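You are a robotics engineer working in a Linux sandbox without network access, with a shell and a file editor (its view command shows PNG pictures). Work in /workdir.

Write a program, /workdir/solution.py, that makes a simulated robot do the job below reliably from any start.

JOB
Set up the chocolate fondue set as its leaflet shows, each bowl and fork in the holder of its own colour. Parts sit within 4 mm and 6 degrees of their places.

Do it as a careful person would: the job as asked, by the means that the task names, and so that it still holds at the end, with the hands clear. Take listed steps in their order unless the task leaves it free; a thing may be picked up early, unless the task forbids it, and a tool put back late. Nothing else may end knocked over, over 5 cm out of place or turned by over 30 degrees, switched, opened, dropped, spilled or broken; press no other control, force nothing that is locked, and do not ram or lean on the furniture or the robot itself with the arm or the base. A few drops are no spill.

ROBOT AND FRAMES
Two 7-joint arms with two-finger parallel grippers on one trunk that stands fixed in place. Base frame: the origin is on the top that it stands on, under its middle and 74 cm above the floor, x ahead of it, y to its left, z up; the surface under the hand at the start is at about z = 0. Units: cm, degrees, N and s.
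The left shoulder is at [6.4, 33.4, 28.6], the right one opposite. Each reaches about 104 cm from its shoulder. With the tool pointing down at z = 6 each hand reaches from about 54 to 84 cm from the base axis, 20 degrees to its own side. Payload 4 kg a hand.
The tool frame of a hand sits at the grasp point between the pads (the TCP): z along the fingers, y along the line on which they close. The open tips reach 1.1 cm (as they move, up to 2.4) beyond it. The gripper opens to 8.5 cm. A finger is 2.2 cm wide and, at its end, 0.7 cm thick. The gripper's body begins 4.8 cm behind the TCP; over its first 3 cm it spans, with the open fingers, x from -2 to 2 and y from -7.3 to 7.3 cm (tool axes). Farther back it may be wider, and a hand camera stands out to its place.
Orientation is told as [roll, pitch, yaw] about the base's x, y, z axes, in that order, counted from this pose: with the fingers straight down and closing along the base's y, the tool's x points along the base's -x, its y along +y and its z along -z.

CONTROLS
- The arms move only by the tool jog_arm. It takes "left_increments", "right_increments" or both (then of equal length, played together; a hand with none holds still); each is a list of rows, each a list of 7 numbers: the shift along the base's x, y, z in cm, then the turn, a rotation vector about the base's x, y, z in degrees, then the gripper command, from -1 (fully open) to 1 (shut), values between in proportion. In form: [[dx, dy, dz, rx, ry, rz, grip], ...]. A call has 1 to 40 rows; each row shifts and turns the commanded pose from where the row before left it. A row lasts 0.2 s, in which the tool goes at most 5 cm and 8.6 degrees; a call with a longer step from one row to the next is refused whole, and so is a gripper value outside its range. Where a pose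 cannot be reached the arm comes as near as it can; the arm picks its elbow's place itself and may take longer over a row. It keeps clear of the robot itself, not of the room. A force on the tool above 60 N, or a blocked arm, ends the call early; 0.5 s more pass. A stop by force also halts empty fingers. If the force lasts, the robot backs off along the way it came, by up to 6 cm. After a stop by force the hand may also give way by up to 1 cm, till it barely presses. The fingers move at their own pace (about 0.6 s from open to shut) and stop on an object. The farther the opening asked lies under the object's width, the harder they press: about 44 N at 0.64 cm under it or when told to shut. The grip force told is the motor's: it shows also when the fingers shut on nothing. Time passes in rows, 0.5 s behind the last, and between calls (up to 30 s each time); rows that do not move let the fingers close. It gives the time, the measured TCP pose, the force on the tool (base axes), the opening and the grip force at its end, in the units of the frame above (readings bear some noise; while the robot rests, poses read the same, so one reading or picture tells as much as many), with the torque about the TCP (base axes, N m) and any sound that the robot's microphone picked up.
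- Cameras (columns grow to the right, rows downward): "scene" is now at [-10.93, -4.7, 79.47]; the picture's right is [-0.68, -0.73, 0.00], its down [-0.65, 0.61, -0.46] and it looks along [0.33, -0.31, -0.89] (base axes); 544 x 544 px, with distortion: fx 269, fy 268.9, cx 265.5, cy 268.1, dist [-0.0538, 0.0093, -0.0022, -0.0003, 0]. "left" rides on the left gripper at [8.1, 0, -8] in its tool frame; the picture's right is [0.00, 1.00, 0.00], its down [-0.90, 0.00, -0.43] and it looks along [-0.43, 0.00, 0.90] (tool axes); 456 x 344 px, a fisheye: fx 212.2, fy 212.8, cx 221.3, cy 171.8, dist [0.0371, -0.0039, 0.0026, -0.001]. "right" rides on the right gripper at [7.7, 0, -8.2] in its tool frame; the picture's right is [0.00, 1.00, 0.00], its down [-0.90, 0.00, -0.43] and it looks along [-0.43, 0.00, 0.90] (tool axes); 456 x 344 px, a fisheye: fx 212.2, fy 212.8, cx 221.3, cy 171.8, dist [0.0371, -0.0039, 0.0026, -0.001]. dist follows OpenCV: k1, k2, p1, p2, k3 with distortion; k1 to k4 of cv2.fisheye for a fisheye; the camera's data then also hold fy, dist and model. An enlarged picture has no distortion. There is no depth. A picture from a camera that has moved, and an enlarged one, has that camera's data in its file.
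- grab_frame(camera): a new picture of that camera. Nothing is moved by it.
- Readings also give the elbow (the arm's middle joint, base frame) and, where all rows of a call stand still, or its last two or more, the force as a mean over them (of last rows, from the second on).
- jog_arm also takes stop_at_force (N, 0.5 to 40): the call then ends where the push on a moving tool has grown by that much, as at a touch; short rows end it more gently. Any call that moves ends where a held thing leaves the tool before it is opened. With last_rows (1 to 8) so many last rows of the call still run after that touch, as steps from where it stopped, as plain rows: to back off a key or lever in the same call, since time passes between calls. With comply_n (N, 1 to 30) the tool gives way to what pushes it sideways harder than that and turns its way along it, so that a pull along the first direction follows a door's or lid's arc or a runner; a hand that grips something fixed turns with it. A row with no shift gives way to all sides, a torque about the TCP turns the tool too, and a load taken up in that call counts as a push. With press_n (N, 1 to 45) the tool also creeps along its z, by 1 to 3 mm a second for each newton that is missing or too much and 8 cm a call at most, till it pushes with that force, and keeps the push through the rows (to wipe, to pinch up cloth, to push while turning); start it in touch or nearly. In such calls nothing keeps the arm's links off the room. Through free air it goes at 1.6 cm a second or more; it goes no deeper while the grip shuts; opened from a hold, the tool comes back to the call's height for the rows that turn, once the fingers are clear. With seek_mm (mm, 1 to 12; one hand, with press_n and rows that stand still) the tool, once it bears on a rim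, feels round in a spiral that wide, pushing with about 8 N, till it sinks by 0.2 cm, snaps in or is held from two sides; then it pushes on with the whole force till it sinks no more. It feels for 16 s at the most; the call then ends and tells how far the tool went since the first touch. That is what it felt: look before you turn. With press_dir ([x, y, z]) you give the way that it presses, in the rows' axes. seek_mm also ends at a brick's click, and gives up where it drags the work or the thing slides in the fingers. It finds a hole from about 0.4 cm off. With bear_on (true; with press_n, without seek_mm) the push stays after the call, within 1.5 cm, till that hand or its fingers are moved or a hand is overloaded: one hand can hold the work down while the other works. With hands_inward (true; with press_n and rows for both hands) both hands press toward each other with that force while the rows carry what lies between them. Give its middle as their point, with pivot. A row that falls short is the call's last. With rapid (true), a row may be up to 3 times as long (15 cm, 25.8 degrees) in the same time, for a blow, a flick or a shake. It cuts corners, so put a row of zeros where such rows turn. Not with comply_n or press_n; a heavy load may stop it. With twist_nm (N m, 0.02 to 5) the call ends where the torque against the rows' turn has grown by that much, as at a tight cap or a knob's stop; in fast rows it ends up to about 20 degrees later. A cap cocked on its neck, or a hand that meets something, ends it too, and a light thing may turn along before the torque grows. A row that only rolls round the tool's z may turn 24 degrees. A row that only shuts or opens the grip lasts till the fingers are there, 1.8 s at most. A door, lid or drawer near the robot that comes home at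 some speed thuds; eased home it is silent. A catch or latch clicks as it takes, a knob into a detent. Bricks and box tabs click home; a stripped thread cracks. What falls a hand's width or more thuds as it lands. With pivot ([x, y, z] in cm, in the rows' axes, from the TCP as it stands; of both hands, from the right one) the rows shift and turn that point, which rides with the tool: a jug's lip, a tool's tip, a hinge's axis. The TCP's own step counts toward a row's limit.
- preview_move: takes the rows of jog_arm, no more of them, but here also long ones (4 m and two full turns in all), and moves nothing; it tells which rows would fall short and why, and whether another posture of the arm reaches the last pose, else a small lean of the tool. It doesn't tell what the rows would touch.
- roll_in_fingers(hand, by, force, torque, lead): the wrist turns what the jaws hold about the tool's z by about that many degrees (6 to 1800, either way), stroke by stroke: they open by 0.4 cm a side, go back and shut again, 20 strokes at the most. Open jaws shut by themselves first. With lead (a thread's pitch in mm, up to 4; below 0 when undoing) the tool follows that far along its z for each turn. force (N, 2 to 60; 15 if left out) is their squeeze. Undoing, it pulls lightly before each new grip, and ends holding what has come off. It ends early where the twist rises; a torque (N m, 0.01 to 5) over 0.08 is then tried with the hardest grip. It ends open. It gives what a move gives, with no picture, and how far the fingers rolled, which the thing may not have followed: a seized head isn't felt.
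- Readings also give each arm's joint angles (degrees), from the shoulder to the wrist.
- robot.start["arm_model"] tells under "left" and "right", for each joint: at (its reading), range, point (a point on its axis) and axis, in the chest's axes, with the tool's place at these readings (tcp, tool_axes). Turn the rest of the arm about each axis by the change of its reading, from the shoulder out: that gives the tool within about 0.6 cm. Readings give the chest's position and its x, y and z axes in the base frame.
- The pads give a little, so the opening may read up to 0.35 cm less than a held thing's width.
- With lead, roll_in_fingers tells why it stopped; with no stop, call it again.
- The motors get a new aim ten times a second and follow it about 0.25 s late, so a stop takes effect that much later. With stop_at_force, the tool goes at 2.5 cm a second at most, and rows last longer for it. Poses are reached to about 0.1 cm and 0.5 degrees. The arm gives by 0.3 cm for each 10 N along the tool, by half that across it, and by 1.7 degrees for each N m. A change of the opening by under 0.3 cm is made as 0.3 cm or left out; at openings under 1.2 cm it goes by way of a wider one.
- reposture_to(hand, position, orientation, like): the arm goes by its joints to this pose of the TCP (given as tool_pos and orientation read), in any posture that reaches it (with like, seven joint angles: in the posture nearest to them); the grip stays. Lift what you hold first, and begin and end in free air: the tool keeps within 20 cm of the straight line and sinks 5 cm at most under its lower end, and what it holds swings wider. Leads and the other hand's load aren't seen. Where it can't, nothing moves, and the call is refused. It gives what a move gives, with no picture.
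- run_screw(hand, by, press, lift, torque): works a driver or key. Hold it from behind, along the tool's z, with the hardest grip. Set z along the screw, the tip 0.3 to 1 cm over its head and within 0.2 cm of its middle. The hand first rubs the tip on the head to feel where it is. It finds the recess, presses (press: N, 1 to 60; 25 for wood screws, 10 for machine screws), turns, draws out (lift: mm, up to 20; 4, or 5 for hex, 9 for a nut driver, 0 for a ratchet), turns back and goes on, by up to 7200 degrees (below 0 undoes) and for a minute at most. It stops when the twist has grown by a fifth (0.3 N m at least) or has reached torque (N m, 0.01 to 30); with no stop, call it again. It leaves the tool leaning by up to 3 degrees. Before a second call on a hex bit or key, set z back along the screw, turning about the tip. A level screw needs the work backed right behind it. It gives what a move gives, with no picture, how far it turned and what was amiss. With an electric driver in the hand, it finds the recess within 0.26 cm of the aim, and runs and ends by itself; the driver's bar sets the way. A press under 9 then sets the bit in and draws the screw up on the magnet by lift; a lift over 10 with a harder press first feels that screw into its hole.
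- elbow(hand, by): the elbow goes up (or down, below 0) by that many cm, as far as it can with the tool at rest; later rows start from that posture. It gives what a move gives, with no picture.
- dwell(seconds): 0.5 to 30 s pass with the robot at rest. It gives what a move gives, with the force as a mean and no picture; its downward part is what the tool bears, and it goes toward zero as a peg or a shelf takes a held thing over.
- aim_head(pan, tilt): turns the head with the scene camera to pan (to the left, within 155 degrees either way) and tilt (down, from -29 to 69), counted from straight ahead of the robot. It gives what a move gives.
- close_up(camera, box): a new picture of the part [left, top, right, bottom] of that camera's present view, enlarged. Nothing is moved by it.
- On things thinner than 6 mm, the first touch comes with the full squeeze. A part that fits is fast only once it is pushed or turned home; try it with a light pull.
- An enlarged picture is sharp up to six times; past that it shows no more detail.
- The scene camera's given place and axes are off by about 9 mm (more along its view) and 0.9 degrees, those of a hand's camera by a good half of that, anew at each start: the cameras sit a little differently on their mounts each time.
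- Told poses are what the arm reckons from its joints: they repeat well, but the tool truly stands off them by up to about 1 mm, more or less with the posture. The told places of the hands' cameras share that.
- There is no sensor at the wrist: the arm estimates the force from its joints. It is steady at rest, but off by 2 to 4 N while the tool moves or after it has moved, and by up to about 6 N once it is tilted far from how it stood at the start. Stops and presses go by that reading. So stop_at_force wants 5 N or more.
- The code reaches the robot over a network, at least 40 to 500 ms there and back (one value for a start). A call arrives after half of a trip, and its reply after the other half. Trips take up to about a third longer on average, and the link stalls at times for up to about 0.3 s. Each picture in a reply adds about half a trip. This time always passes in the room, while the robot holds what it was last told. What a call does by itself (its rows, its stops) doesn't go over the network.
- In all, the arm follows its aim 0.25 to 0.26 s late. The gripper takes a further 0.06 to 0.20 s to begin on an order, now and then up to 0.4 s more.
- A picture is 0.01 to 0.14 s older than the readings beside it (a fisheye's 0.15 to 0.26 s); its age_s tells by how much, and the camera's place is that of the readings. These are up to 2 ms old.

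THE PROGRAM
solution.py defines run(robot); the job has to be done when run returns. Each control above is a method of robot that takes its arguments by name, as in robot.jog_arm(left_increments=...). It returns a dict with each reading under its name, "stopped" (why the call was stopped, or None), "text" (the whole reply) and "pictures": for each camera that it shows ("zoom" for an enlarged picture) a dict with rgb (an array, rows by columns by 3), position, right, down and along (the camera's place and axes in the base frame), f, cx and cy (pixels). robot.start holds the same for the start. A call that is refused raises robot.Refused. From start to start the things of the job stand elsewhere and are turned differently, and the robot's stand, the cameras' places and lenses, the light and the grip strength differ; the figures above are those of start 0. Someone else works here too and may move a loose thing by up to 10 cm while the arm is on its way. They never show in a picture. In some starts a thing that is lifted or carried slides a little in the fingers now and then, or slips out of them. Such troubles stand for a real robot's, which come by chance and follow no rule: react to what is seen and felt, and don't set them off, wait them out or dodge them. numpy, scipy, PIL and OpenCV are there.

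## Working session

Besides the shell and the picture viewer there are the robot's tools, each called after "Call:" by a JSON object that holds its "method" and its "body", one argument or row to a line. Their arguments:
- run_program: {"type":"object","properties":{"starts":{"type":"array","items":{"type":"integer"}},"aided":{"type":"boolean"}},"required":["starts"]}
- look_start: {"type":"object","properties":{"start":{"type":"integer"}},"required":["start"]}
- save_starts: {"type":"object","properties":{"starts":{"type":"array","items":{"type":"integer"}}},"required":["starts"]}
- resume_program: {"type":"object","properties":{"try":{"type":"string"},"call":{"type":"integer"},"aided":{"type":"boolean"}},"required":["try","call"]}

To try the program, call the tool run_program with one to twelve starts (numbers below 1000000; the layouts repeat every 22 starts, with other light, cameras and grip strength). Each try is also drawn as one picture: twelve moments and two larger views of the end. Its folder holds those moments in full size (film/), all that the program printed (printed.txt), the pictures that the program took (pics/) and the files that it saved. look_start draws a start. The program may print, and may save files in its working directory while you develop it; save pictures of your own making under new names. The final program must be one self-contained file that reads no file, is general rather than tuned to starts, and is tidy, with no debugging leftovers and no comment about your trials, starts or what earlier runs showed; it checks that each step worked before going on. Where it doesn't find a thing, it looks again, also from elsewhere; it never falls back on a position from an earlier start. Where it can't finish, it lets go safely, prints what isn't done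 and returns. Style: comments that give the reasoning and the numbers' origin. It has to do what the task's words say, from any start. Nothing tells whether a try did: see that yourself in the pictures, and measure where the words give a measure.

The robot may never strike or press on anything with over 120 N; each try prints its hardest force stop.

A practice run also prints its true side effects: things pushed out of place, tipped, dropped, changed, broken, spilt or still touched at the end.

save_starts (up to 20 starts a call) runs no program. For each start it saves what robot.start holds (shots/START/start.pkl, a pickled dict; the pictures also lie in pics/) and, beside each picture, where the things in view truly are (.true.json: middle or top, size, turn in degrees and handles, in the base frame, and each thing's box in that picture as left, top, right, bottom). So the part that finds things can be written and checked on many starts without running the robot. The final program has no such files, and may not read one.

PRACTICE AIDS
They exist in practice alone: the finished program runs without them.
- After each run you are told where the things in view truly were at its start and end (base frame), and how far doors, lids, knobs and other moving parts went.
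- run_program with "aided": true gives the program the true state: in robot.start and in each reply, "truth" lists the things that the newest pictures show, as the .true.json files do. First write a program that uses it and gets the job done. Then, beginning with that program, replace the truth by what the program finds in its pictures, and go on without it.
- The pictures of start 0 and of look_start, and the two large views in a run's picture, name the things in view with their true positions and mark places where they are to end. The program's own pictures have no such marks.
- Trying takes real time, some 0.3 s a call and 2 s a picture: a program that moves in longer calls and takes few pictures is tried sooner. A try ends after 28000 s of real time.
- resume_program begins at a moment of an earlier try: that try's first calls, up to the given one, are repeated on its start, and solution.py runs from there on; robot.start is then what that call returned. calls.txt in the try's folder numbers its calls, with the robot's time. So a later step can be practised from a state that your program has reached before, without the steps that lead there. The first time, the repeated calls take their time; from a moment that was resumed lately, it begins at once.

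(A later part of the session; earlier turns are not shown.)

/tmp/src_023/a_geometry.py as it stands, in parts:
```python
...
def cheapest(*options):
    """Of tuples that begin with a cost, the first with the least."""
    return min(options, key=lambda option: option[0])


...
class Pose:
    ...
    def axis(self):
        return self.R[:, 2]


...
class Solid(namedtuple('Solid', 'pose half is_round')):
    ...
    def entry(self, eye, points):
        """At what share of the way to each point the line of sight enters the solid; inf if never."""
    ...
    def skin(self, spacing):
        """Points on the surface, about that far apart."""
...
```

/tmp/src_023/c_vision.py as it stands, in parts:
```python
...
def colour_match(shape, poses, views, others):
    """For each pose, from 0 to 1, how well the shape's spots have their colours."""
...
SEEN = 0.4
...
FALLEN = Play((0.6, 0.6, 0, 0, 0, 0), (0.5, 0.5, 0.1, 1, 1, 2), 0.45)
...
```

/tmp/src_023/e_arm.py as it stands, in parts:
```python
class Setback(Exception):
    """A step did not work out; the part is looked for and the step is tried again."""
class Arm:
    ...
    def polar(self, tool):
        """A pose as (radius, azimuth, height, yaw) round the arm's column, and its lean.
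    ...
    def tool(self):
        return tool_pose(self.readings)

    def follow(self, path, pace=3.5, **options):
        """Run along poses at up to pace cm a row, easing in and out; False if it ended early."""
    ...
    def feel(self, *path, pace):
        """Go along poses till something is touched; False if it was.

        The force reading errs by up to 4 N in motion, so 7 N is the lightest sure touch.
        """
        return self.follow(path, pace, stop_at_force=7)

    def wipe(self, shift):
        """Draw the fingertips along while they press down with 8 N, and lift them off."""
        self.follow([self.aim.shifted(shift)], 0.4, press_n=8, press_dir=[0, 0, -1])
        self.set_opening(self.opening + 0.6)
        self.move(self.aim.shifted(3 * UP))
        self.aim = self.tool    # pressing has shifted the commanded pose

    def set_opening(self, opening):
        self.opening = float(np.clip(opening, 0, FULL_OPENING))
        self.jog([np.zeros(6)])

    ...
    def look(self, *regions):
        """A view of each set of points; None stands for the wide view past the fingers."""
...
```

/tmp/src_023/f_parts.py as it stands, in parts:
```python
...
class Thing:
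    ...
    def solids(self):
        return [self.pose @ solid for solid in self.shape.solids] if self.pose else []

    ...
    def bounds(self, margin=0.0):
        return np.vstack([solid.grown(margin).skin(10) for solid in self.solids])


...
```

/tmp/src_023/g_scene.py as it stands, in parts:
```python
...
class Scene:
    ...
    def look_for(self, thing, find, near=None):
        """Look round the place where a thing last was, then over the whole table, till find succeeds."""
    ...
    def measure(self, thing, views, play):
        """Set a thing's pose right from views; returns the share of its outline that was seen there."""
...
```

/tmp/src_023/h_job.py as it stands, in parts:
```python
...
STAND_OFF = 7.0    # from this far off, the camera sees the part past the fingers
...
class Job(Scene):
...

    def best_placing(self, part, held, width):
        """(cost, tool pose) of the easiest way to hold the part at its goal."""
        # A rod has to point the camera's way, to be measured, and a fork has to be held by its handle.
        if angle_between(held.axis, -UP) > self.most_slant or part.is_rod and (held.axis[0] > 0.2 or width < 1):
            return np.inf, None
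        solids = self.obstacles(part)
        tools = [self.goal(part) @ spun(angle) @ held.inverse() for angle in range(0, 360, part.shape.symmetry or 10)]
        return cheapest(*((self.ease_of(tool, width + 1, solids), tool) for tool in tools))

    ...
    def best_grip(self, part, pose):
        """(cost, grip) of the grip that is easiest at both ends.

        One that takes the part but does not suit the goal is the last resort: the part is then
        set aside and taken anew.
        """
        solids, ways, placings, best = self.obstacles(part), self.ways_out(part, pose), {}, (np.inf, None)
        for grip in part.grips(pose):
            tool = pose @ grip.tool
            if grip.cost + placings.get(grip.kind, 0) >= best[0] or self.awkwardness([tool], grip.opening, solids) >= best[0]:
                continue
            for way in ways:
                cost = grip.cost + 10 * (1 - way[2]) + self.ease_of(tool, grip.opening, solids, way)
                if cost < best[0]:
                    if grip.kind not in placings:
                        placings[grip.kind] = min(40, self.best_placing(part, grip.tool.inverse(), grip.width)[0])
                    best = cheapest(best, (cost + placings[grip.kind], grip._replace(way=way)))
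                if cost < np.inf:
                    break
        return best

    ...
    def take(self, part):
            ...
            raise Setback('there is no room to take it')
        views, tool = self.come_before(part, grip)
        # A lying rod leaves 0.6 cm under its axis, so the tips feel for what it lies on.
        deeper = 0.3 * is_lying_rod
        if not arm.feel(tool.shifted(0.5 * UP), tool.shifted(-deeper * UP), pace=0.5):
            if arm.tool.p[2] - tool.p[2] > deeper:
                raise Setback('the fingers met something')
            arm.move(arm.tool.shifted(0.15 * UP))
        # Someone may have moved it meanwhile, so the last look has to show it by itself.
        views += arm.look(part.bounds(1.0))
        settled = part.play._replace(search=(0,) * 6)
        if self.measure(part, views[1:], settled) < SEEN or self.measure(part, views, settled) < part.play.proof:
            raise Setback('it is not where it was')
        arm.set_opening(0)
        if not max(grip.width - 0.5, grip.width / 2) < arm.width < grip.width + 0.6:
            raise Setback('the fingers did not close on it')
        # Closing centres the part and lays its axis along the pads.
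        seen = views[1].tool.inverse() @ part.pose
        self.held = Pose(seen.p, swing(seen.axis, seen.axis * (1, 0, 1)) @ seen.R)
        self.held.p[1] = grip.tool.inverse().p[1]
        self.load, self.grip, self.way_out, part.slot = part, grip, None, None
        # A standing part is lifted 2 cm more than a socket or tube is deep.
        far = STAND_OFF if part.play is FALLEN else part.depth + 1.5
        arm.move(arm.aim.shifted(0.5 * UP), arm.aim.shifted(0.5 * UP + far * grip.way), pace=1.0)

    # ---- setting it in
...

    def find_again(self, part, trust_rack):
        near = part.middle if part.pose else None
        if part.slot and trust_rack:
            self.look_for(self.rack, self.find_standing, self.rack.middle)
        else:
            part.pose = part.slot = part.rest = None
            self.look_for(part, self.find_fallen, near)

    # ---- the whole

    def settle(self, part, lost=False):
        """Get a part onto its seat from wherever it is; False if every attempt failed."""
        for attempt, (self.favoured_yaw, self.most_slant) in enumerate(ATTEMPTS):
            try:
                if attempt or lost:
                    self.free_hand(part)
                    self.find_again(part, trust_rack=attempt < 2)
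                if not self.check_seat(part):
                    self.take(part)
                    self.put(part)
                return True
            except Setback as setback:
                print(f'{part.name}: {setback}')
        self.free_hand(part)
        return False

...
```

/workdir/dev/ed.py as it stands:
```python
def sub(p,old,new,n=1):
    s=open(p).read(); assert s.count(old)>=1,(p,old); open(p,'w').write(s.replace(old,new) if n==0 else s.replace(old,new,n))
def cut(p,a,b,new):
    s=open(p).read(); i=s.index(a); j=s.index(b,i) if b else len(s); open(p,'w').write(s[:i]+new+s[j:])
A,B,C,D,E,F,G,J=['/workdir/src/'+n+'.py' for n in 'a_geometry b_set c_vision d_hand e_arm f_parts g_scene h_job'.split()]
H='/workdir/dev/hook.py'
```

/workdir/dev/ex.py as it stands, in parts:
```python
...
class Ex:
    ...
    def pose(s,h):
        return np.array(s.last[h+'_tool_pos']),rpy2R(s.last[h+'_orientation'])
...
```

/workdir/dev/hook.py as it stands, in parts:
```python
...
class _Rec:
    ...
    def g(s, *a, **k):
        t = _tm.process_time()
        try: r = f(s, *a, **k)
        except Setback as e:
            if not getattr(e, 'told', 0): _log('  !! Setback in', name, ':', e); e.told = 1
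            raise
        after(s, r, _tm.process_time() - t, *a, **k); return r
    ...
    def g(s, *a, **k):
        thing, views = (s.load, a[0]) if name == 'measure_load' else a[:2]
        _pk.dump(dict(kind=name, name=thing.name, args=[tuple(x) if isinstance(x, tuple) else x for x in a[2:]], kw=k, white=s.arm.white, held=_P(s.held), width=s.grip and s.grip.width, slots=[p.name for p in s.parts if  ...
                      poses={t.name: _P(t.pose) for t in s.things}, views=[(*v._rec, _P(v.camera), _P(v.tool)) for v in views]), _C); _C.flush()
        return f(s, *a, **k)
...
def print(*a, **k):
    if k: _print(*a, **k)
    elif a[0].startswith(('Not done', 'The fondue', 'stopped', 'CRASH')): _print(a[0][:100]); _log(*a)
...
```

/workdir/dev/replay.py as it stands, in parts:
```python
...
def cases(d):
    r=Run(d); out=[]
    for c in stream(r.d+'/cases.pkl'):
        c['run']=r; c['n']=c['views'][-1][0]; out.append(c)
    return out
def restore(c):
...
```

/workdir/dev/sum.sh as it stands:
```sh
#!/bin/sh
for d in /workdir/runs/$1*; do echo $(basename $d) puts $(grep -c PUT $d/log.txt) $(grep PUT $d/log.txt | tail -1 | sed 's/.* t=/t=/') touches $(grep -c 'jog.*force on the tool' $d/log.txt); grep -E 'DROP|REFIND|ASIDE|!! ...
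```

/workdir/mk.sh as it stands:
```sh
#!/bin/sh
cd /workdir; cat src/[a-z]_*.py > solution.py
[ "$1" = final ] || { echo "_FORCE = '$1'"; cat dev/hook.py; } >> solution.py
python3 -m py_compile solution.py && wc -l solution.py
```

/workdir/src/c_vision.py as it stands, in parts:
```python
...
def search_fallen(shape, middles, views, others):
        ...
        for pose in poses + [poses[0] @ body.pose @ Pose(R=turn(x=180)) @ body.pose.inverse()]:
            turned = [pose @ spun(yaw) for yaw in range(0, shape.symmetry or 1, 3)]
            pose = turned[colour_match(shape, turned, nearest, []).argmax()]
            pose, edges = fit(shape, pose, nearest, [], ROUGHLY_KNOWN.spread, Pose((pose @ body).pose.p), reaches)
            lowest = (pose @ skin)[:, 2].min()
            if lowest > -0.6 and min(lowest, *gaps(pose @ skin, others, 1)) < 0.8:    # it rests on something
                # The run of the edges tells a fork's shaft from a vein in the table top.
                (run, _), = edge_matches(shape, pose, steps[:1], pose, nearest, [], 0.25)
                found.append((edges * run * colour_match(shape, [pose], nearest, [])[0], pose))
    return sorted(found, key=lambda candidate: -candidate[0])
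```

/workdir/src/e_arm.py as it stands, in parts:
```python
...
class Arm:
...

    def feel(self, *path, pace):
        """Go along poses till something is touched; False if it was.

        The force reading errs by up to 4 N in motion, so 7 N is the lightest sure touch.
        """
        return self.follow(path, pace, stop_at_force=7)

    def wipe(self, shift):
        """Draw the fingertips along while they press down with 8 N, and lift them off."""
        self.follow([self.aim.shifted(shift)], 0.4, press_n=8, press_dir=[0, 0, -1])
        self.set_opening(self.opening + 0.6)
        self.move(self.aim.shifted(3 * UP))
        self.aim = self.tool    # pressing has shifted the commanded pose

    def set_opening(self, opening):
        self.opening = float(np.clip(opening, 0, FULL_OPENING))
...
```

View /tmp/a.png

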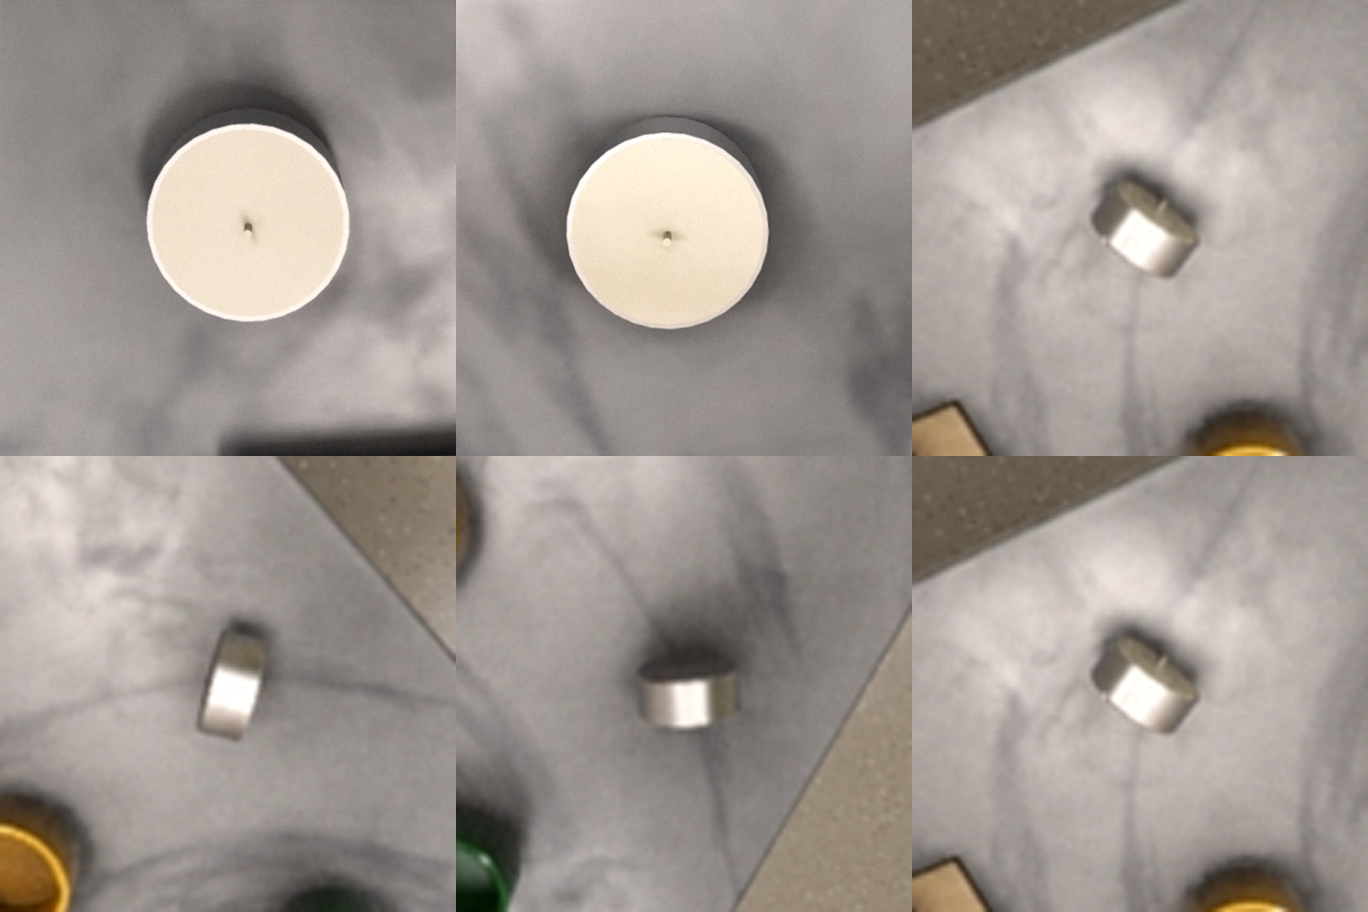

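```bash
cd /workdir; cat > /tmp/e.py <<'E'
import sys;sys.path.insert(0,'dev')
from ed import *
cut(E,"    def feel(self","    def wipe(",'''    def feel(self, *path, pace):
        """Go along poses, the last of them downward, till something is touched; False if it was.

        The force reading errs by up to 4 N either way in motion, so 7 N is the lightest touch that
        tells. Even that can be a false alarm, which does not come again at the same height.
        """
        stop = np.inf
        while not self.follow(path, pace, stop_at_force=7):
            last, stop = stop, self.tool.p[2]
            if last - stop < 0.4 or stop - path[-1].p[2] < 0.5:
                return False
            path = [pose for pose in path if pose.p[2] < stop]
        return True

''')
sub(J,'''    def best_placing(''','''    def hidden_share(self, part, pose, tool):
        """How much of a part other things hide from the camera."""
        eye, points = (tool @ self.arm.told_mount).p, pose @ part.skin[::1 + len(part.skin) // 30]
        return np.any([solid.entry(eye, points) < 1 for solid in self.solids(part)], 0).mean()

    def best_placing(''')
sub(J,'''                    best = cheapest(best, (cost + placings[grip.kind], grip._replace(way=way)))
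''','''                    cost += placings[grip.kind] + 10 * self.hidden_share(part, pose, tool) ** 2
                    best = cheapest(best, (cost, grip._replace(way=way)))
''')
cut(J,"        # Someone may have moved it meanwhile","        arm.set_opening(0)",'''        # Someone may have moved it meanwhile, so the last look has to show it by itself, if it can.
        views += arm.look(part.bounds(1.0))
        settled = part.play._replace(search=(0,) * 6)
        is_gone = self.hidden_share(part, part.pose, tool) < 0.7 and self.measure(part, views[1:], settled) < SEEN
        if is_gone or self.measure(part, views, settled) < part.play.proof:
            raise Setback('it is not where it was')
''')
sub(J,'''        self.load, self.grip, self.way_out, part.slot = part, grip, None, None
        # A standing part is lifted 2 cm more than a socket or tube is deep.
        far = STAND_OFF if part.play is FALLEN else part.depth + 1.5
''','''        # A standing part is lifted 2 cm more than a socket or tube is deep.
        far = STAND_OFF if part.play is FALLEN else part.depth + 1.5
        self.load, self.grip, self.way_out, part.slot, part.play = part, grip, None, None, FALLEN
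''')
cut(J,"    def find_again(","    # ---- the whole",'''    def find_again(self, part, may_stand):
        """A part that was never lifted has most likely just been moved, alone or with its rack."""
        thing = self.rack if part.slot else part
        if may_stand and part.play is not FALLEN:
            near, thing.pose = thing.middle, None
            return self.look_for(thing, self.find_standing, near)
        near = part.middle if part.pose else None
        part.pose = part.slot = part.rest = None
        self.look_for(part, self.find_fallen, near)

''')
sub(J,"trust_rack=attempt < 2","may_stand=attempt < 2")
sub(C,'''                found.append((edges * run * colour_match(shape, [pose], nearest, [])[0], pose))
''','''                # A short fall seldom turns a thing over, which decides where both ends look alike.
                odds = 1 + 0.15 * pose.axis[2]
                found.append((odds * edges * run * colour_match(shape, [pose], nearest, [])[0], pose))
''')
E
python3 /tmp/e.py; grep -n "find_again" -A10 src/h_job.py | sed -n 1,14p
```

```text
297:    def find_again(self, part, may_stand):
298-        """A part that was never lifted has most likely just been moved, alone or with its rack."""
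299-        thing = self.rack if part.slot else part
300-        if may_stand and part.play is not FALLEN:
301-            near, thing.pose = thing.middle, None
302-            return self.look_for(thing, self.find_standing, near)
303-        near = part.middle if part.pose else None
304-        part.pose = part.slot = part.rest = None
305-        self.look_for(part, self.find_fallen, near)
306-
307-    # ---- the whole
--
315:                    self.find_again(part, may_stand=attempt < 2)
316-                if not self.check_seat(part):
```

```bash
cd /workdir; cat > /tmp/e.py <<'E'
import sys;sys.path.insert(0,'dev')
from ed import *
sub(J,'''            near, thing.pose = thing.middle, None
            return self.look_for(thing, self.find_standing, near)
''','''            return self.look_for(thing, self.find_standing, thing.middle)
''')
E
python3 /tmp/e.py; cat > /tmp/bg.py <<'E'
import sys;sys.path.insert(0,'/workdir/dev')
from replay import *
# compare grips with and without the sight cost
for d in sys.argv[1:]:
    seen=set()
    for c in cases(d):
        if c['kind']=='measure' and c['name'] not in seen and c['name']!='board':
            seen.add(c['name']); j,t,V=restore(c)
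            t0=time.time(); a,g=j.best_grip(t,t.pose); t1=time.time()-t0
            h=j.hidden_share(t,t.pose,t.pose@g.tool); f=j.hidden_share; j.hidden_share=lambda *a:0
            b,g0=j.best_grip(t,t.pose); h0=f(t,t.pose,t.pose@g0.tool)
            if h0>0.02: print(d,t.name,'new %.1f hid %.2f yaw %.0f | old %.1f hid %.2f yaw %.0f cpu %.1f'%(a,h,j.arm.polar(t.pose@g.tool)[0][3],b,h0,j.arm.polar(t.pose@g0.tool)[0][3],t1))
E
python3 /tmp/bg.py 023_start13 023_start15
```

```text
023_start13 burner cup new 4.1 hid 0.00 yaw -21 | old 3.8 hid 0.80 yaw -2 cpu 0.3
023_start13 leg 1 new 1.5 hid 0.25 yaw -32 | old 0.9 hid 0.25 yaw -32 cpu 0.2
023_start13 leg 2 new 1.5 hid 0.25 yaw -51 | old 0.9 hid 0.25 yaw -51 cpu 0.3
023_start13 leg 3 new 1.3 hid 0.25 yaw -68 | old 0.7 hid 0.25 yaw -68 cpu 0.4
023_start13 blue fork new 1.6 hid 0.28 yaw 31 | old 0.8 hid 0.28 yaw 31 cpu 0.3
023_start13 red fork new 0.9 hid 0.28 yaw 1 | old 0.1 hid 0.28 yaw 1 cpu 0.6
023_start13 yellow fork new 1.0 hid 0.28 yaw -5 | old 0.2 hid 0.28 yaw -5 cpu 0.5
023_start13 green fork new 0.9 hid 0.28 yaw 2 | old 0.2 hid 0.28 yaw 2 cpu 0.3
023_start15 leg 1 new 2.4 hid 0.25 yaw -40 | old 1.8 hid 0.25 yaw -40 cpu 0.2
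023_start15 leg 2 new 1.8 hid 0.25 yaw -50 | old 1.2 hid 0.25 yaw -50 cpu 0.3
023_start15 leg 3 new 1.3 hid 0.25 yaw -46 | old 0.7 hid 0.25 yaw -46 cpu 0.3
023_start15 blue fork new 2.2 hid 0.28 yaw 17 | old 1.4 hid 0.28 yaw 17 cpu 0.3
023_start15 red fork new 1.1 hid 0.28 yaw -8 | old 0.4 hid 0.28 yaw -8 cpu 0.5
023_start15 yellow fork new 1.2 hid 0.28 yaw 5 | old 0.4 hid 0.28 yaw 5 cpu 0.5
023_start15 green fork new 1.8 hid 0.28 yaw -1 | old 1.0 hid 0.28 yaw -1 cpu 0.3
```

```bash
cd /workdir; ./mk.sh 'cup|tea|leg 2|ring|blue bowl|green bowl|^pot$|lid'
```

```text
1792 solution.py
```

Call:
{"method": "run_program", "body": {
  "starts": [13,15,16,19],
  "aided": true
}}

```text
start 13: the program ran to its end; ended at 1818 s after 815 calls; force stops 0; side effects: none; picture: runs/024_start13/film.png
truly, at the start (base frame, cm): fondue board middle [25.6, -40.8, 3.8], turned 93.0 degrees; burner cup middle [7.5, -52.3, 1.1], turned 149.0 degrees; tea light middle [41.7, -56.4, 0.8], turned -130.0 degrees; stand leg middle [19.6, -21.0, 4.6], turned 90.0 degrees; stand leg middle [19.6, -16.0, 4.6], turned 90.0 degrees; stand leg middle [19.6, -11.0, 4.6], turned 90.0 degrees; pot ring middle [22.7, -71.2, 0.9], turned 90.0 degrees; fondue pot middle [8.6, -66.0, 3.3], turned -17.0 degrees; fondue pot lid middle [37.4, -69.0, 1.8], turned -91.0 degrees; green dip bowl middle [42.2, -39.6, 1.6], turned 78.0 degrees; green fondue fork middle [14.9, -18.3, 8.5], turned 90.0 degrees; yellow dip bowl middle [41.8, -30.8, 1.6], turned 6.0 degrees; yellow fondue fork middle [14.9, -13.7, 8.5], turned 90.0 degrees; red dip bowl middle [35.8, -7.9, 1.6], turned 54.0 degrees; red fondue fork middle [14.9, -9.1, 8.5], turned 90.0 degrees; blue dip bowl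 middle [6.9, -17.5, 1.6], turned -163.0 degrees
truly, at the end (base frame, cm): fondue board middle [25.6, -40.8, 3.8], turned 93.0 degrees; burner cup middle [25.5, -40.7, 2.7], turned -53.0 degrees; tea light middle [25.5, -40.7, 3.8], turned 153.0 degrees; stand leg middle [27.9, -36.1, 5.4], turned 73.0 degrees; stand leg middle [40.0, -58.3, 0.6], turned 149.0 degrees; stand leg middle [28.4, -45.1, 5.4], turned 74.0 degrees; pot ring middle [22.7, -71.2, 0.9], turned 90.0 degrees; fondue pot middle [8.6, -66.0, 3.3], turned -17.0 degrees; fondue pot lid middle [37.4, -69.0, 1.8], turned -91.0 degrees; green dip bowl middle [32.6, -30.8, 3.2], turned 86.0 degrees; green fondue fork middle [26.4, -29.5, 9.4], turned 50.0 degrees; yellow dip bowl middle [17.6, -31.7, 3.2], turned -14.0 degrees; yellow fondue fork middle [22.8, -29.4, 9.4], turned 44.0 degrees; red dip bowl middle [33.7, -49.8, 3.2], turned 93.0 degrees; red fondue fork middle [28.2, -51.4, 9.3], turned -9.0 degrees; blue dip bowl middle [7.4, -19.5, 1.6], turned 176.0 degrees
Not done: leg 2, pot ring, blue bowl, pot, lid

start 15: the program ran to its end; ended at 1240 s after 656 calls; force stops 0; side effects: none; picture: runs/024_start15/film.png
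truly, at the start (base frame, cm): fondue board middle [29.8, -42.1, 3.8], turned 171.0 degrees; burner cup middle [27.7, -59.7, 1.1], turned 96.0 degrees; tea light middle [40.7, -61.2, 0.8], turned -136.0 degrees; stand leg middle [14.0, -21.0, 4.6], turned 96.0 degrees; stand leg middle [13.5, -16.1, 4.6], turned 96.0 degrees; stand leg middle [13.0, -11.1, 4.6], turned 96.0 degrees; pot ring middle [22.7, -71.2, 0.9], turned 90.0 degrees; fondue pot middle [7.9, -66.6, 3.3], turned 0.0 degrees; fondue pot lid middle [38.2, -73.0, 1.8], turned -67.0 degrees; green dip bowl middle [39.6, -8.1, 1.6], turned -17.0 degrees; green fondue fork middle [9.0, -18.8, 8.5], turned 96.0 degrees; yellow dip bowl middle [29.6, -7.6, 1.6], turned 115.0 degrees; yellow fondue fork middle [8.5, -14.3, 8.5], turned 96.0 degrees; red dip bowl middle [41.3, -23.8, 1.6], turned 106.0 degrees; red fondue fork middle [8.1, -9.7, 8.5], turned 96.0 degrees; blue dip bowl middle [21.5, -3.2, 1.6], turned 89.0 degrees
truly, at the end (base frame, cm): fondue board middle [29.8, -42.1, 3.8], turned 171.0 degrees; burner cup middle [29.8, -42.1, 2.7], turned 111.0 degrees; tea light middle [29.7, -42.1, 3.8], turned -115.0 degrees; stand leg middle [25.7, -38.8, 5.4], turned 61.0 degrees; stand leg middle [23.8, -14.8, 0.6], turned -130.0 degrees; stand leg middle [34.6, -40.2, 5.4], turned 52.0 degrees; pot ring middle [22.7, -71.2, 0.9], turned 90.0 degrees; fondue pot middle [7.9, -66.6, 3.3], turned 0.0 degrees; fondue pot lid middle [38.2, -73.0, 1.8], turned -67.0 degrees; green dip bowl middle [21.6, -33.1, 3.2], turned -20.0 degrees; green fondue fork middle [19.0, -38.0, 9.3], turned -1.0 degrees; yellow dip bowl middle [19.2, -48.1, 3.2], turned 57.0 degrees; yellow fondue fork middle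 [18.2, -42.6, 9.3], turned -28.0 degrees; red dip bowl middle [40.3, -36.1, 3.2], turned 139.0 degrees; red fondue fork middle [41.1, -41.6, 9.4], turned 8.0 degrees; blue dip bowl middle [37.9, -51.0, 3.2], turned -6.0 degrees
Not done: leg 2, pot ring, pot, lid

start 16: the program ran to its end; ended at 1241 s after 685 calls; force stops 0; side effects: none; picture: runs/024_start16/film.png
truly, at the start (base frame, cm): fondue board middle [25.3, -40.1, 3.8], turned 89.0 degrees; burner cup middle [3.9, -42.1, 1.1], turned -79.0 degrees; tea light middle [41.6, -47.8, 0.8], turned 160.0 degrees; stand leg middle [18.6, -19.4, 4.6], turned 81.0 degrees; stand leg middle [19.4, -14.5, 4.6], turned 81.0 degrees; stand leg middle [20.2, -9.6, 4.6], turned 81.0 degrees; pot ring middle [23.5, -71.1, 0.9], turned 98.0 degrees; fondue pot middle [10.4, -64.0, 3.3], turned 2.0 degrees; fondue pot lid middle [37.7, -70.8, 1.8], turned 91.0 degrees; green dip bowl middle [41.6, -29.3, 1.6], turned -170.0 degrees; green fondue fork middle [14.4, -16.0, 8.5], turned 81.0 degrees; yellow dip bowl middle [44.8, -20.3, 1.6], turned 56.0 degrees; yellow fondue fork middle [15.1, -11.5, 8.5], turned 81.0 degrees; red dip bowl middle [28.5, -16.8, 1.6], turned 163.0 degrees; red fondue fork middle [15.9, -6.9, 8.5], turned 81.0 degrees; blue dip bowl middle [36.3, -5.1, 1.6], turned 69.0 degrees
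truly, at the end (base frame, cm): fondue board middle [25.3, -40.1, 3.8], turned 89.0 degrees; burner cup middle [25.4, -40.2, 2.7], turned -84.0 degrees; tea light middle [25.4, -40.2, 3.8], turned 153.0 degrees; stand leg middle [28.0, -35.6, 5.4], turned 69.0 degrees; stand leg middle [40.6, -11.7, 0.6], turned -69.0 degrees; stand leg middle [27.9, -44.6, 5.4], turned 40.0 degrees; pot ring middle [23.5, -71.1, 0.9], turned 98.0 degrees; fondue pot middle [10.4, -64.0, 3.3], turned 2.0 degrees; fondue pot lid middle [37.7, -70.8, 1.8], turned 91.0 degrees; green dip bowl middle [32.9, -30.7, 3.2], turned -167.0 degrees; green fondue fork middle [27.6, -29.2, 9.4], turned 29.0 degrees; yellow dip bowl middle [17.9, -30.5, 3.2], turned 58.0 degrees; yellow fondue fork middle [23.5, -28.8, 9.4], turned 21.0 degrees; red dip bowl middle [32.7, -49.7, 3.2], turned 103.0 degrees; red fondue fork middle [27.2, -51.0, 9.4], turned -9.0 degrees; blue dip bowl middle [17.7, -49.6, 3.2], turned 132.0 degrees
Not done: tea light, leg 2, pot ring, pot, lid

start 19: the program ran to its end; ended at 1253 s after 611 calls; force stops 0; side effects: none; picture: runs/024_start19/film.png
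truly, at the start (base frame, cm): fondue board middle [24.3, -34.5, 3.8], turned 86.0 degrees; burner cup middle [40.3, -42.5, 1.1], turned 0.0 degrees; tea light middle [33.1, -53.9, 0.8], turned 102.0 degrees; stand leg middle [15.7, -9.9, 4.6], turned 84.0 degrees; stand leg middle [16.3, -4.9, 4.6], turned 84.0 degrees; stand leg middle [16.8, 0.1, 4.6], turned 84.0 degrees; pot ring middle [22.0, -62.5, 0.9], turned 94.0 degrees; fondue pot middle [7.5, -58.1, 3.3], turned -175.0 degrees; fondue pot lid middle [37.9, -65.8, 1.8], turned -36.0 degrees; green dip bowl middle [35.1, -9.0, 1.6], turned 33.0 degrees; green fondue fork middle [11.3, -6.7, 8.5], turned 84.0 degrees; yellow dip bowl middle [28.6, 3.3, 1.6], turned 149.0 degrees; yellow fondue fork middle [11.8, -2.1, 8.5], turned 84.0 degrees; red dip bowl middle [5.2, -23.0, 1.6], turned 117.0 degrees; red fondue fork middle [12.3, 2.5, 8.5], turned 84.0 degrees; blue dip bowl middle [41.7, -18.5, 1.6], turned -154.0 degrees
truly, at the end (base frame, cm): fondue board middle [24.4, -34.5, 3.8], turned 86.0 degrees; burner cup middle [24.3, -34.5, 2.7], turned 4.0 degrees; tea light middle [24.3, -34.4, 3.8], turned -57.0 degrees; stand leg middle [27.3, -30.2, 5.4], turned 86.0 degrees; stand leg middle [16.4, -4.8, 4.6], turned 78.0 degrees; stand leg middle [26.6, -39.2, 5.4], turned 57.0 degrees; pot ring middle [22.0, -62.5, 0.9], turned 94.0 degrees; fondue pot middle [7.5, -58.1, 3.3], turned -175.0 degrees; fondue pot lid middle [37.9, -65.8, 1.8], turned -36.0 degrees; green dip bowl middle [32.5, -25.7, 3.2], turned 6.0 degrees; green fondue fork middle [27.2, -23.8, 9.4], turned 28.0 degrees; yellow dip bowl middle [17.6, -24.6, 3.2], turned -122.0 degrees; yellow fondue fork middle [23.5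, -23.6, 9.3], turned 38.0 degrees; red dip bowl middle [31.2, -44.6, 3.2], turned 44.0 degrees; red fondue fork middle [25.1, -45.7, 9.4], turned -33.0 degrees; blue dip bowl middle [16.2, -43.4, 3.2], turned -113.0 degrees
Not done: leg 2, pot ring, pot, lid
```

```bash
cd /workdir; dev/sum.sh 024 175 | uniq | head -150
```

```text
024_start13 puts 11 t=1817 touches 46
   [burner cup #26]  DROP
   [burner cup #26]  !! Setback in travel : FORCED the held thing left the tool
   [burner cup #26]  REFIND burner cup True #54 [ 21.07 -46.73 1.92] tilt 8.8 [([21.1, -46.6, 3.0], 9)] cpu 8.3
   [tea light #74]  DROP
   [tea light #74]  !! Setback in travel : FORCED the held thing left the tool
   [tea light #74]  REFIND tea light True #102 [ 34.62 -48.46 2.08] tilt 13.0 [([34.5, -48.6, 2.8], 13)] cpu 7.2
   [leg 2 #146]  DROP
   [leg 2 #146]  !! Setback in travel : FORCED the held thing left the tool
   [leg 2 #146]  REFIND leg 2 True #174 [ 30.67 -19.12 0.48] tilt 88.4 [([27.9, -36.1, 5.4], 0), ([33.5, -21.8, 0.6], 90), ([19.6, -11.0, 4.6], 0)] cpu 5.4
   [leg 2 #174]  !! Setback in hover : it cannot be set in as it is held
   [leg 2 #174]  ASIDE -90 41.0 [ 24.12 -25.79 0.87] tilt 90.0 cpu 1.1
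   [leg 2 #174]  REFIND leg 2 True #206 [ 24.09 -26. 0.42] tilt 89.9 [([27.9, -36.1, 5.4], 0), ([26.0, -22.7, 0.6], 90), ([19.6, -11.0, 4.6], 0)] cpu 7.3
   [leg 2 #206]  !! Setback in take : there is no room to take it
   [leg 2 #206]  REFIND leg 2 True #233 [ 25.53 -23.44 0.51] tilt 89.9 [([27.9, -36.1, 5.4], 0), ([27.4, -20.2, 0.6], 90), ([19.6, -11.0, 4.6], 0)] cpu 6.4
   [leg 2 #233]  !! Setback in hover : it cannot be set in as it is held
   [leg 2 #233]  ASIDE -90 40.6 [ 28.48 -19.83 0.74] tilt 90.0 cpu 1.2
   [leg 2 #233]  REFIND leg 2 True #266 [ 28.53 -19.57 0.55] tilt 89.9 [([27.9, -36.1, 5.4], 0), ([31.9, -18.4, 0.6], 90), ([19.6, -11.0, 4.6], 0)] cpu 5.1
   [leg 2 #266]  !! Setback in hover : it cannot be set in as it is held
   [leg 2 #266]  ASIDE -90 41.1 [ 28.48 -19.83 0.73] tilt 90.0 cpu 1.0
   [leg 2 #266]  REFIND leg 2 True #299 [ 28.66 -19.73 0.5 ] tilt 89.9 [([27.9, -36.1, 5.4], 0), ([31.9, -18.5, 0.6], 90), ([19.6, -11.0, 4.6], 0)] cpu 4.8
   [leg 2 #299]  !! Setback in hover : it cannot be set in as it is held
   [leg 2 #299]  ASIDE -90 40.9 [ 25.13 -10.13 0.85] tilt 90.0 cpu 1.1
   [leg 2 #299]  REFIND leg 2 False #326 None [([27.9, -36.1, 5.4], 0), ([28.0, -12.3, 0.6], 90), ([19.6, -11.0, 4.6], 0)] cpu 13.5
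   [leg 2 #299]  REFIND leg 2 True #350 [24.98 -9.71 0.23] tilt 83.5 [([27.9, -36.1, 5.4], 0), ([28.0, -12.3, 0.6], 90), ([19.6, -11.0, 4.6], 0)] cpu 9.5
   [leg 2 #350]  !! Setback in put : it does not go in
   [leg 2 #350]  ASIDE 75 7.9 [ 38.19 -61.68 0.57] tilt 75.0 cpu 0.7
   [leg 2 #350]  !! GAVE UP leg 2 t=1011
   [blue bowl #473]  !! Setback in take : the fingers met something
   [blue bowl #495]  DROP
   [blue bowl #495]  !! Setback in travel : FORCED the held thing left the tool
   [blue bowl #495]  REFIND blue bowl True #523 [ 6.7 -23.39 2.85] tilt 175.9 [([6.7, -23.3, 1.6], 180)] cpu 5.3
   [blue bowl #523]  !! Setback in hover : it cannot be set in as it is held
   [blue bowl #523]  REFIND blue bowl True #554 [ 6.74 -23.44 2.96] tilt 176.0 [([6.8, -23.3, 1.6], 180)] cpu 5.8
   [blue bowl #554]  !! Setback in hover : it cannot be set in as it is held
   [blue bowl #554]  REFIND blue bowl True #585 [ 6.68 -23.51 2.9 ] tilt 175.7 [([6.7, -23.4, 1.6], 180)] cpu 5.6
   [blue bowl #585]  !! Setback in hover : it cannot be set in as it is held
   [blue bowl #585]  REFIND blue bowl True #616 [ 6.65 -23.64 2.81] tilt 175.6 [] cpu 5.5
   [blue bowl #616]  !! Setback in hover : it cannot be set in as it is held
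   [blue bowl #616]  REFIND blue bowl True #647 [ 7.47 -19.55 2.94] tilt 176.1 [([7.4, -19.5, 1.6], 180)] cpu 6.8
   [blue bowl #647]  !! Setback in take : there is no room to take it
   [blue bowl #647]  !! GAVE UP blue bowl t=1479
   [green bowl #691]  DROP
   [green bowl #691]  !! Setback in travel : FORCED the held thing left the tool
   [green bowl #691]  REFIND green bowl True #719 [ 32.75 -30.71 1.55] tilt 2.4 [([32.6, -30.8, 3.2], 0)] cpu 4.2
024_start15 puts 12 t=1240 touches 25
   [burner cup #26]  DROP
   [burner cup #26]  !! Setback in travel : FORCED the held thing left the tool
   [burner cup #26]  REFIND burner cup True #54 [ 31.95 -42.98 2.08] tilt 1.0 [([31.9, -42.9, 3.2], 0)] cpu 6.0
   [burner cup #26]  SEAT burner cup False [2.31 0.48 0.96 0. ]
   [tea light #74]  DROP
   [tea light #74]  !! Setback in travel : FORCED the held thing left the tool
   [tea light #74]  REFIND tea light True #102 [ 34.65 -47.91 1.93] tilt 10.4 [([34.5, -47.7, 2.7], 11)] cpu 7.7
   [leg 2 #148]  DROP
   [leg 2 #148]  !! Setback in travel : FORCED the held thing left the tool
   [leg 2 #148]  REFIND leg 2 True #177 [ 31.06 -10.51 0.64] tilt 89.8 [([25.7, -38.8, 5.4], 0), ([34.7, -11.0, 0.6], 90), ([13.0, -11.1, 4.6], 0)] cpu 7.1
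   [leg 2 #177]  !! Setback in hover : it cannot be set in as it is held
   [leg 2 #177]  ASIDE -90 40.5 [ 34.65 -20.47 0.67] tilt 90.0 cpu 1.5
   [leg 2 #177]  REFIND leg 2 True #210 [ 34.7 -20.62 0.41] tilt 89.1 [([25.7, -38.8, 5.4], 0), ([34.0, -16.7, 0.6], 90), ([13.0, -11.1, 4.6], 0)] cpu 5.6
   [leg 2 #210]  !! Setback in hover : it cannot be set in as it is held
   [leg 2 #210]  ASIDE -90 40.4 [ 31.13 -14.37 0.67] tilt 90.0 cpu 1.3
   [leg 2 #210]  REFIND leg 2 True #243 [ 31.03 -14.23 0.46] tilt 87.7 [([25.7, -38.8, 5.4], 0), ([33.9, -16.7, 0.6], 90), ([13.0, -11.1, 4.6], 0)] cpu 5.9
   [leg 2 #243]  !! Setback in hover : it cannot be set in as it is held
   [leg 2 #243]  ASIDE -90 40.6 [ 31.13 -19.19 0.77] tilt 90.0 cpu 1.4
   [leg 2 #243]  REFIND leg 2 True #275 [ 31.01 -19.32 0.5 ] tilt 90.0 [([25.7, -38.8, 5.4], 0), ([33.8, -16.8, 0.6], 90), ([13.0, -11.1, 4.6], 0)] cpu 5.0
   [leg 2 #275]  !! Setback in hover : it cannot be set in as it is held
   [leg 2 #275]  ASIDE -90 40.7 [ 35.88 -30.02 0.68] tilt 90.0 cpu 1.3
   [leg 2 #275]  REFIND leg 2 True #308 [ 32.18 -23.49 0.55] tilt 88.4 [([25.7, -38.8, 5.4], 0), ([34.0, -26.7, 0.6], 90), ([13.0, -11.1, 4.6], 0)] cpu 5.6
   [leg 2 #308]  !! Setback in hover : it cannot be set in as it is held
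   [leg 2 #308]  ASIDE -90 40.8 [ 22.12 -11.53 0.74] tilt 90.0 cpu 1.2
   [leg 2 #308]  REFIND leg 2 False #335 None [([25.7, -38.8, 5.4], 0), ([23.8, -14.5, 0.6], 90), ([13.0, -11.1, 4.6], 0)] cpu 15.6
   [leg 2 #308]  REFIND leg 2 True #360 [ 25.76 -17.9 0.38] tilt 88.8 [([25.7, -38.8, 5.4], 0), ([23.8, -14.5, 0.6], 90), ([13.0, -11.1, 4.6], 0)] cpu 8.0
   [leg 2 #360]  !! Setback in hover : it cannot be set in as it is held
   [leg 2 #360]  ASIDE -90 40.6 [ 21.13 -12.37 0.68] tilt 90.0 cpu 1.2
   [leg 2 #360]  !! GAVE UP leg 2 t=766
   [blue bowl #399]  DROP
   [blue bowl #399]  !! Setback in travel : FORCED the held thing left the tool
   [blue bowl #399]  REFIND blue bowl True #428 [ 28.33 -17.47 0.61] tilt 15.7 [([28.7, -17.6, 2.2], 16)] cpu 4.7
   [green bowl #490]  DROP
   [green bowl #490]  !! Setback in travel : FORCED the held thing left the tool
   [green bowl #490]  REFIND green bowl True #519 [ 35.57 -20.91 -0.06] tilt 0.1 [([35.5, -20.9, 1.6], 0)] cpu 4.8
   [blue fork #539]  SEAT blue fork False [0.33 0.18 6.51 0. ]
   [blue fork #539]  !! Setback in put : it does not sit right
   [blue fork #539]  REFIND blue fork True #581 [ 40.62 -45.54 1.57] tilt 5.5 [] cpu 3.4
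024_start16 puts 11 t=1240 touches 23
   [burner cup #26]  DROP
   [burner cup #26]  !! Setback in travel : FORCED the held thing left the tool
   [burner cup #26]  REFIND burner cup True #62 [ 7.98 -44.72 -0.08] tilt 0.4 [([8.0, -44.7, 1.1], 0)] cpu 8.5
   [tea light #82]  DROP
   [tea light #82]  !! Setback in travel : FORCED the held thing left the tool
   [tea light #82]  REFIND tea light False #104 None [([25.4, -40.2, 3.8], 0)] cpu 4.6
   [tea light #82]  REFIND tea light False #125 None [([25.4, -40.2, 3.8], 0)] cpu 8.4
   [tea light #82]  REFIND tea light False #147 None [([25.4, -40.2, 3.8], 0)] cpu 11.1
   [tea light #82]  !! Setback in look_for : the tea light was not found
   [tea light #82]  REFIND tea light False #173 None [([25.4, -40.2, 3.8], 0)] cpu 6.1
   [tea light #82]  REFIND tea light False #195 None [([25.4, -40.2, 3.8], 0)] cpu 9.4
   [tea light #82]  !! Setback in look_for : the tea light was not found
   [tea light #82]  !! GONE tea light
   [leg 2 #216]  DROP
   [leg 2 #216]  !! Setback in travel : FORCED the held thing left the tool
   [leg 2 #216]  REFIND leg 2 True #244 [ 22.71 -19.52 0.51] tilt 89.1 [([28.0, -35.6, 5.4], 0), ([26.1, -21.4, 0.6], 90), ([20.2, -9.6, 4.6], 0)] cpu 5.9
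   [leg 2 #244]  !! Setback in hover : it cannot be set in as it is held
   [leg 2 #244]  ASIDE -90 40.6 [ 35.35 -25.03 0.6 ] tilt 90.0 cpu 1.3
   [leg 2 #244]  REFIND leg 2 True #277 [ 35.49 -24.9 0.46] tilt 90.0 [([28.0, -35.6, 5.4], 0), ([36.2, -21.1, 0.6], 90), ([20.2, -9.6, 4.6], 0)] cpu 5.3
   [leg 2 #277]  !! Setback in take : there is no room to take it
   [leg 2 #277]  REFIND leg 2 True #304 [ 35.84 -22.18 0.4 ] tilt 89.7 [([28.0, -35.6, 5.4], 0), ([36.5, -18.3, 0.6], 90), ([20.2, -9.6, 4.6], 0)] cpu 5.7
   [leg 2 #304]  !! Setback in take : there is no room to take it
   [leg 2 #304]  REFIND leg 2 True #331 [ 36.41 -19.36 0.49] tilt 90.0 [([28.0, -35.6, 5.4], 0), ([37.1, -15.6, 0.6], 90), ([20.2, -9.6, 4.6], 0)] cpu 5.1
   [leg 2 #331]  !! Setback in hover : it cannot be set in as it is held
   [leg 2 #331]  ASIDE -90 41.2 [ 34.48 -14.62 0.82] tilt 90.0 cpu 1.1
   [leg 2 #331]  REFIND leg 2 True #363 [ 34.61 -14.57 0.46] tilt 90.1 [([28.0, -35.6, 5.4], 0), ([38.0, -13.3, 0.6], 90), ([20.2, -9.6, 4.6], 0)] cpu 4.6
   [leg 2 #363]  !! Setback in take : there is no room to take it
   [leg 2 #363]  REFIND leg 2 True #390 [ 37.09 -13.34 0.5 ] tilt 90.0 [([28.0, -35.6, 5.4], 0), ([40.5, -12.1, 0.6], 90), ([20.2, -9.6, 4.6], 0)] cpu 4.2
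   [leg 2 #390]  DROP
   [leg 2 #390]  !! Setback in take : stopped in row 5 (right hand): the held thing left the tool; the commanded pose is now the measured one
   [leg 2 #390]  !! GAVE UP leg 2 t=774
   [blue bowl #424]  DROP
   [blue bowl #424]  !! Setback in travel : FORCED the held thing left the tool
   [blue bowl #424]  REFIND blue bowl True #453 [35.51 -5.73 -0.06] tilt 0.3 [([35.6, -5.7, 1.6], 0)] cpu 5.0
   [blue bowl #453]  !! Setback in take : the fingers met something
   [blue bowl #453]  REFIND blue bowl True #478 [39.57 -1.54 -0.09] tilt 0.4 [([39.6, -1.6, 1.6], 0)] cpu 5.8
   [green bowl #541]  DROP
   [green bowl #541]  !! Setback in travel : FORCED the held thing left the tool
   [green bowl #541]  REFIND green bowl True #569 [ 39.83 -27.94 -0.14] tilt 0.3 [([39.9, -27.9, 1.6], 0)] cpu 4.9
024_start19 puts 12 t=1253 touches 15
   [burner cup #25]  DROP
   [burner cup #25]  !! Setback in travel : FORCED the held thing left the tool
   [burner cup #25]  REFIND burner cup True #53 [ 38.39 -39.59 -0.01] tilt 1.3 [([38.5, -39.6, 1.1], 0)] cpu 8.7
   [tea light #73]  DROP
   [tea light #73]  !! Setback in travel : FORCED the held thing left the tool
   [tea light #73]  REFIND tea light True #101 [ 32.74 -53.22 -0.18] tilt 0.6 [([32.8, -53.3, 0.8], 180)] cpu 8.0
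   [leg 2 #142]  DROP
   [leg 2 #142]  !! Setback in travel : FORCED the held thing left the tool
   [leg 2 #142]  REFIND leg 2 False #164 None [([27.3, -30.2, 5.4], 0), ([16.4, -4.8, 4.6], 0), ([16.8, 0.1, 4.6], 0)] cpu 13.5
   [leg 2 #142]  REFIND leg 2 False #186 None [([27.3, -30.2, 5.4], 0), ([16.4, -4.8, 4.6], 0), ([16.8, 0.1, 4.6], 0)] cpu 22.3
   [leg 2 #142]  REFIND leg 2 False #215 None [([27.3, -30.2, 5.4], 0), ([16.4, -4.8, 4.6], 0), ([16.8, 0.1, 4.6], 0)] cpu 30.2
   [leg 2 #142]  !! Setback in look_for : the leg 2 was not found
   [leg 2 #142]  REFIND leg 2 False #235 None [([27.3, -30.2, 5.4], 0), ([16.4, -4.8, 4.6], 0), ([16.8, 0.1, 4.6], 0)] cpu 12.4
   [leg 2 #142]  REFIND leg 2 True #264 [ 6.08 -55.91 2.02] tilt 88.8 [([27.3, -30.2, 5.4], 0), ([16.4, -4.8, 4.6], 0), ([16.8, 0.1, 4.6], 0)] cpu 36.3
   [leg 2 #264]  !! Setback in take : it is not where it was
   [leg 2 #264]  REFIND leg 2 False #280 None [([27.3, -30.2, 5.4], 0), ([16.4, -4.8, 4.6], 0), ([16.8, 0.1, 4.6], 0)] cpu 11.3
   [leg 2 #264]  REFIND leg 2 False #296 None [([27.3, -30.2, 5.4], 0), ([16.4, -4.8, 4.6], 0), ([16.8, 0.1, 4.6], 0)] cpu 13.6
   [leg 2 #264]  REFIND leg 2 False #311 None [([27.3, -30.2, 5.4], 0), ([16.4, -4.8, 4.6], 0), ([16.8, 0.1, 4.6], 0)] cpu 16.0
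   [leg 2 #264]  !! Setback in look_for : the leg 2 was not found
   [leg 2 #264]  !! GONE leg 2
   [blue bowl #341]  DROP
   [blue bowl #341]  !! Setback in travel : FORCED the held thing left the tool
   [blue bowl #341]  REFIND blue bowl True #369 [ 21.56 -39.62 4.32] tilt 90.3 [([20.5, -38.4, 4.3], 90)] cpu 4.6
   [blue bowl #369]  !! Setback in hover : it cannot be set in as it is held
   [blue bowl #369]  ASIDE 90 12.4 [ 41.23 -52.86 2.68] tilt 90.0 cpu 2.9
```

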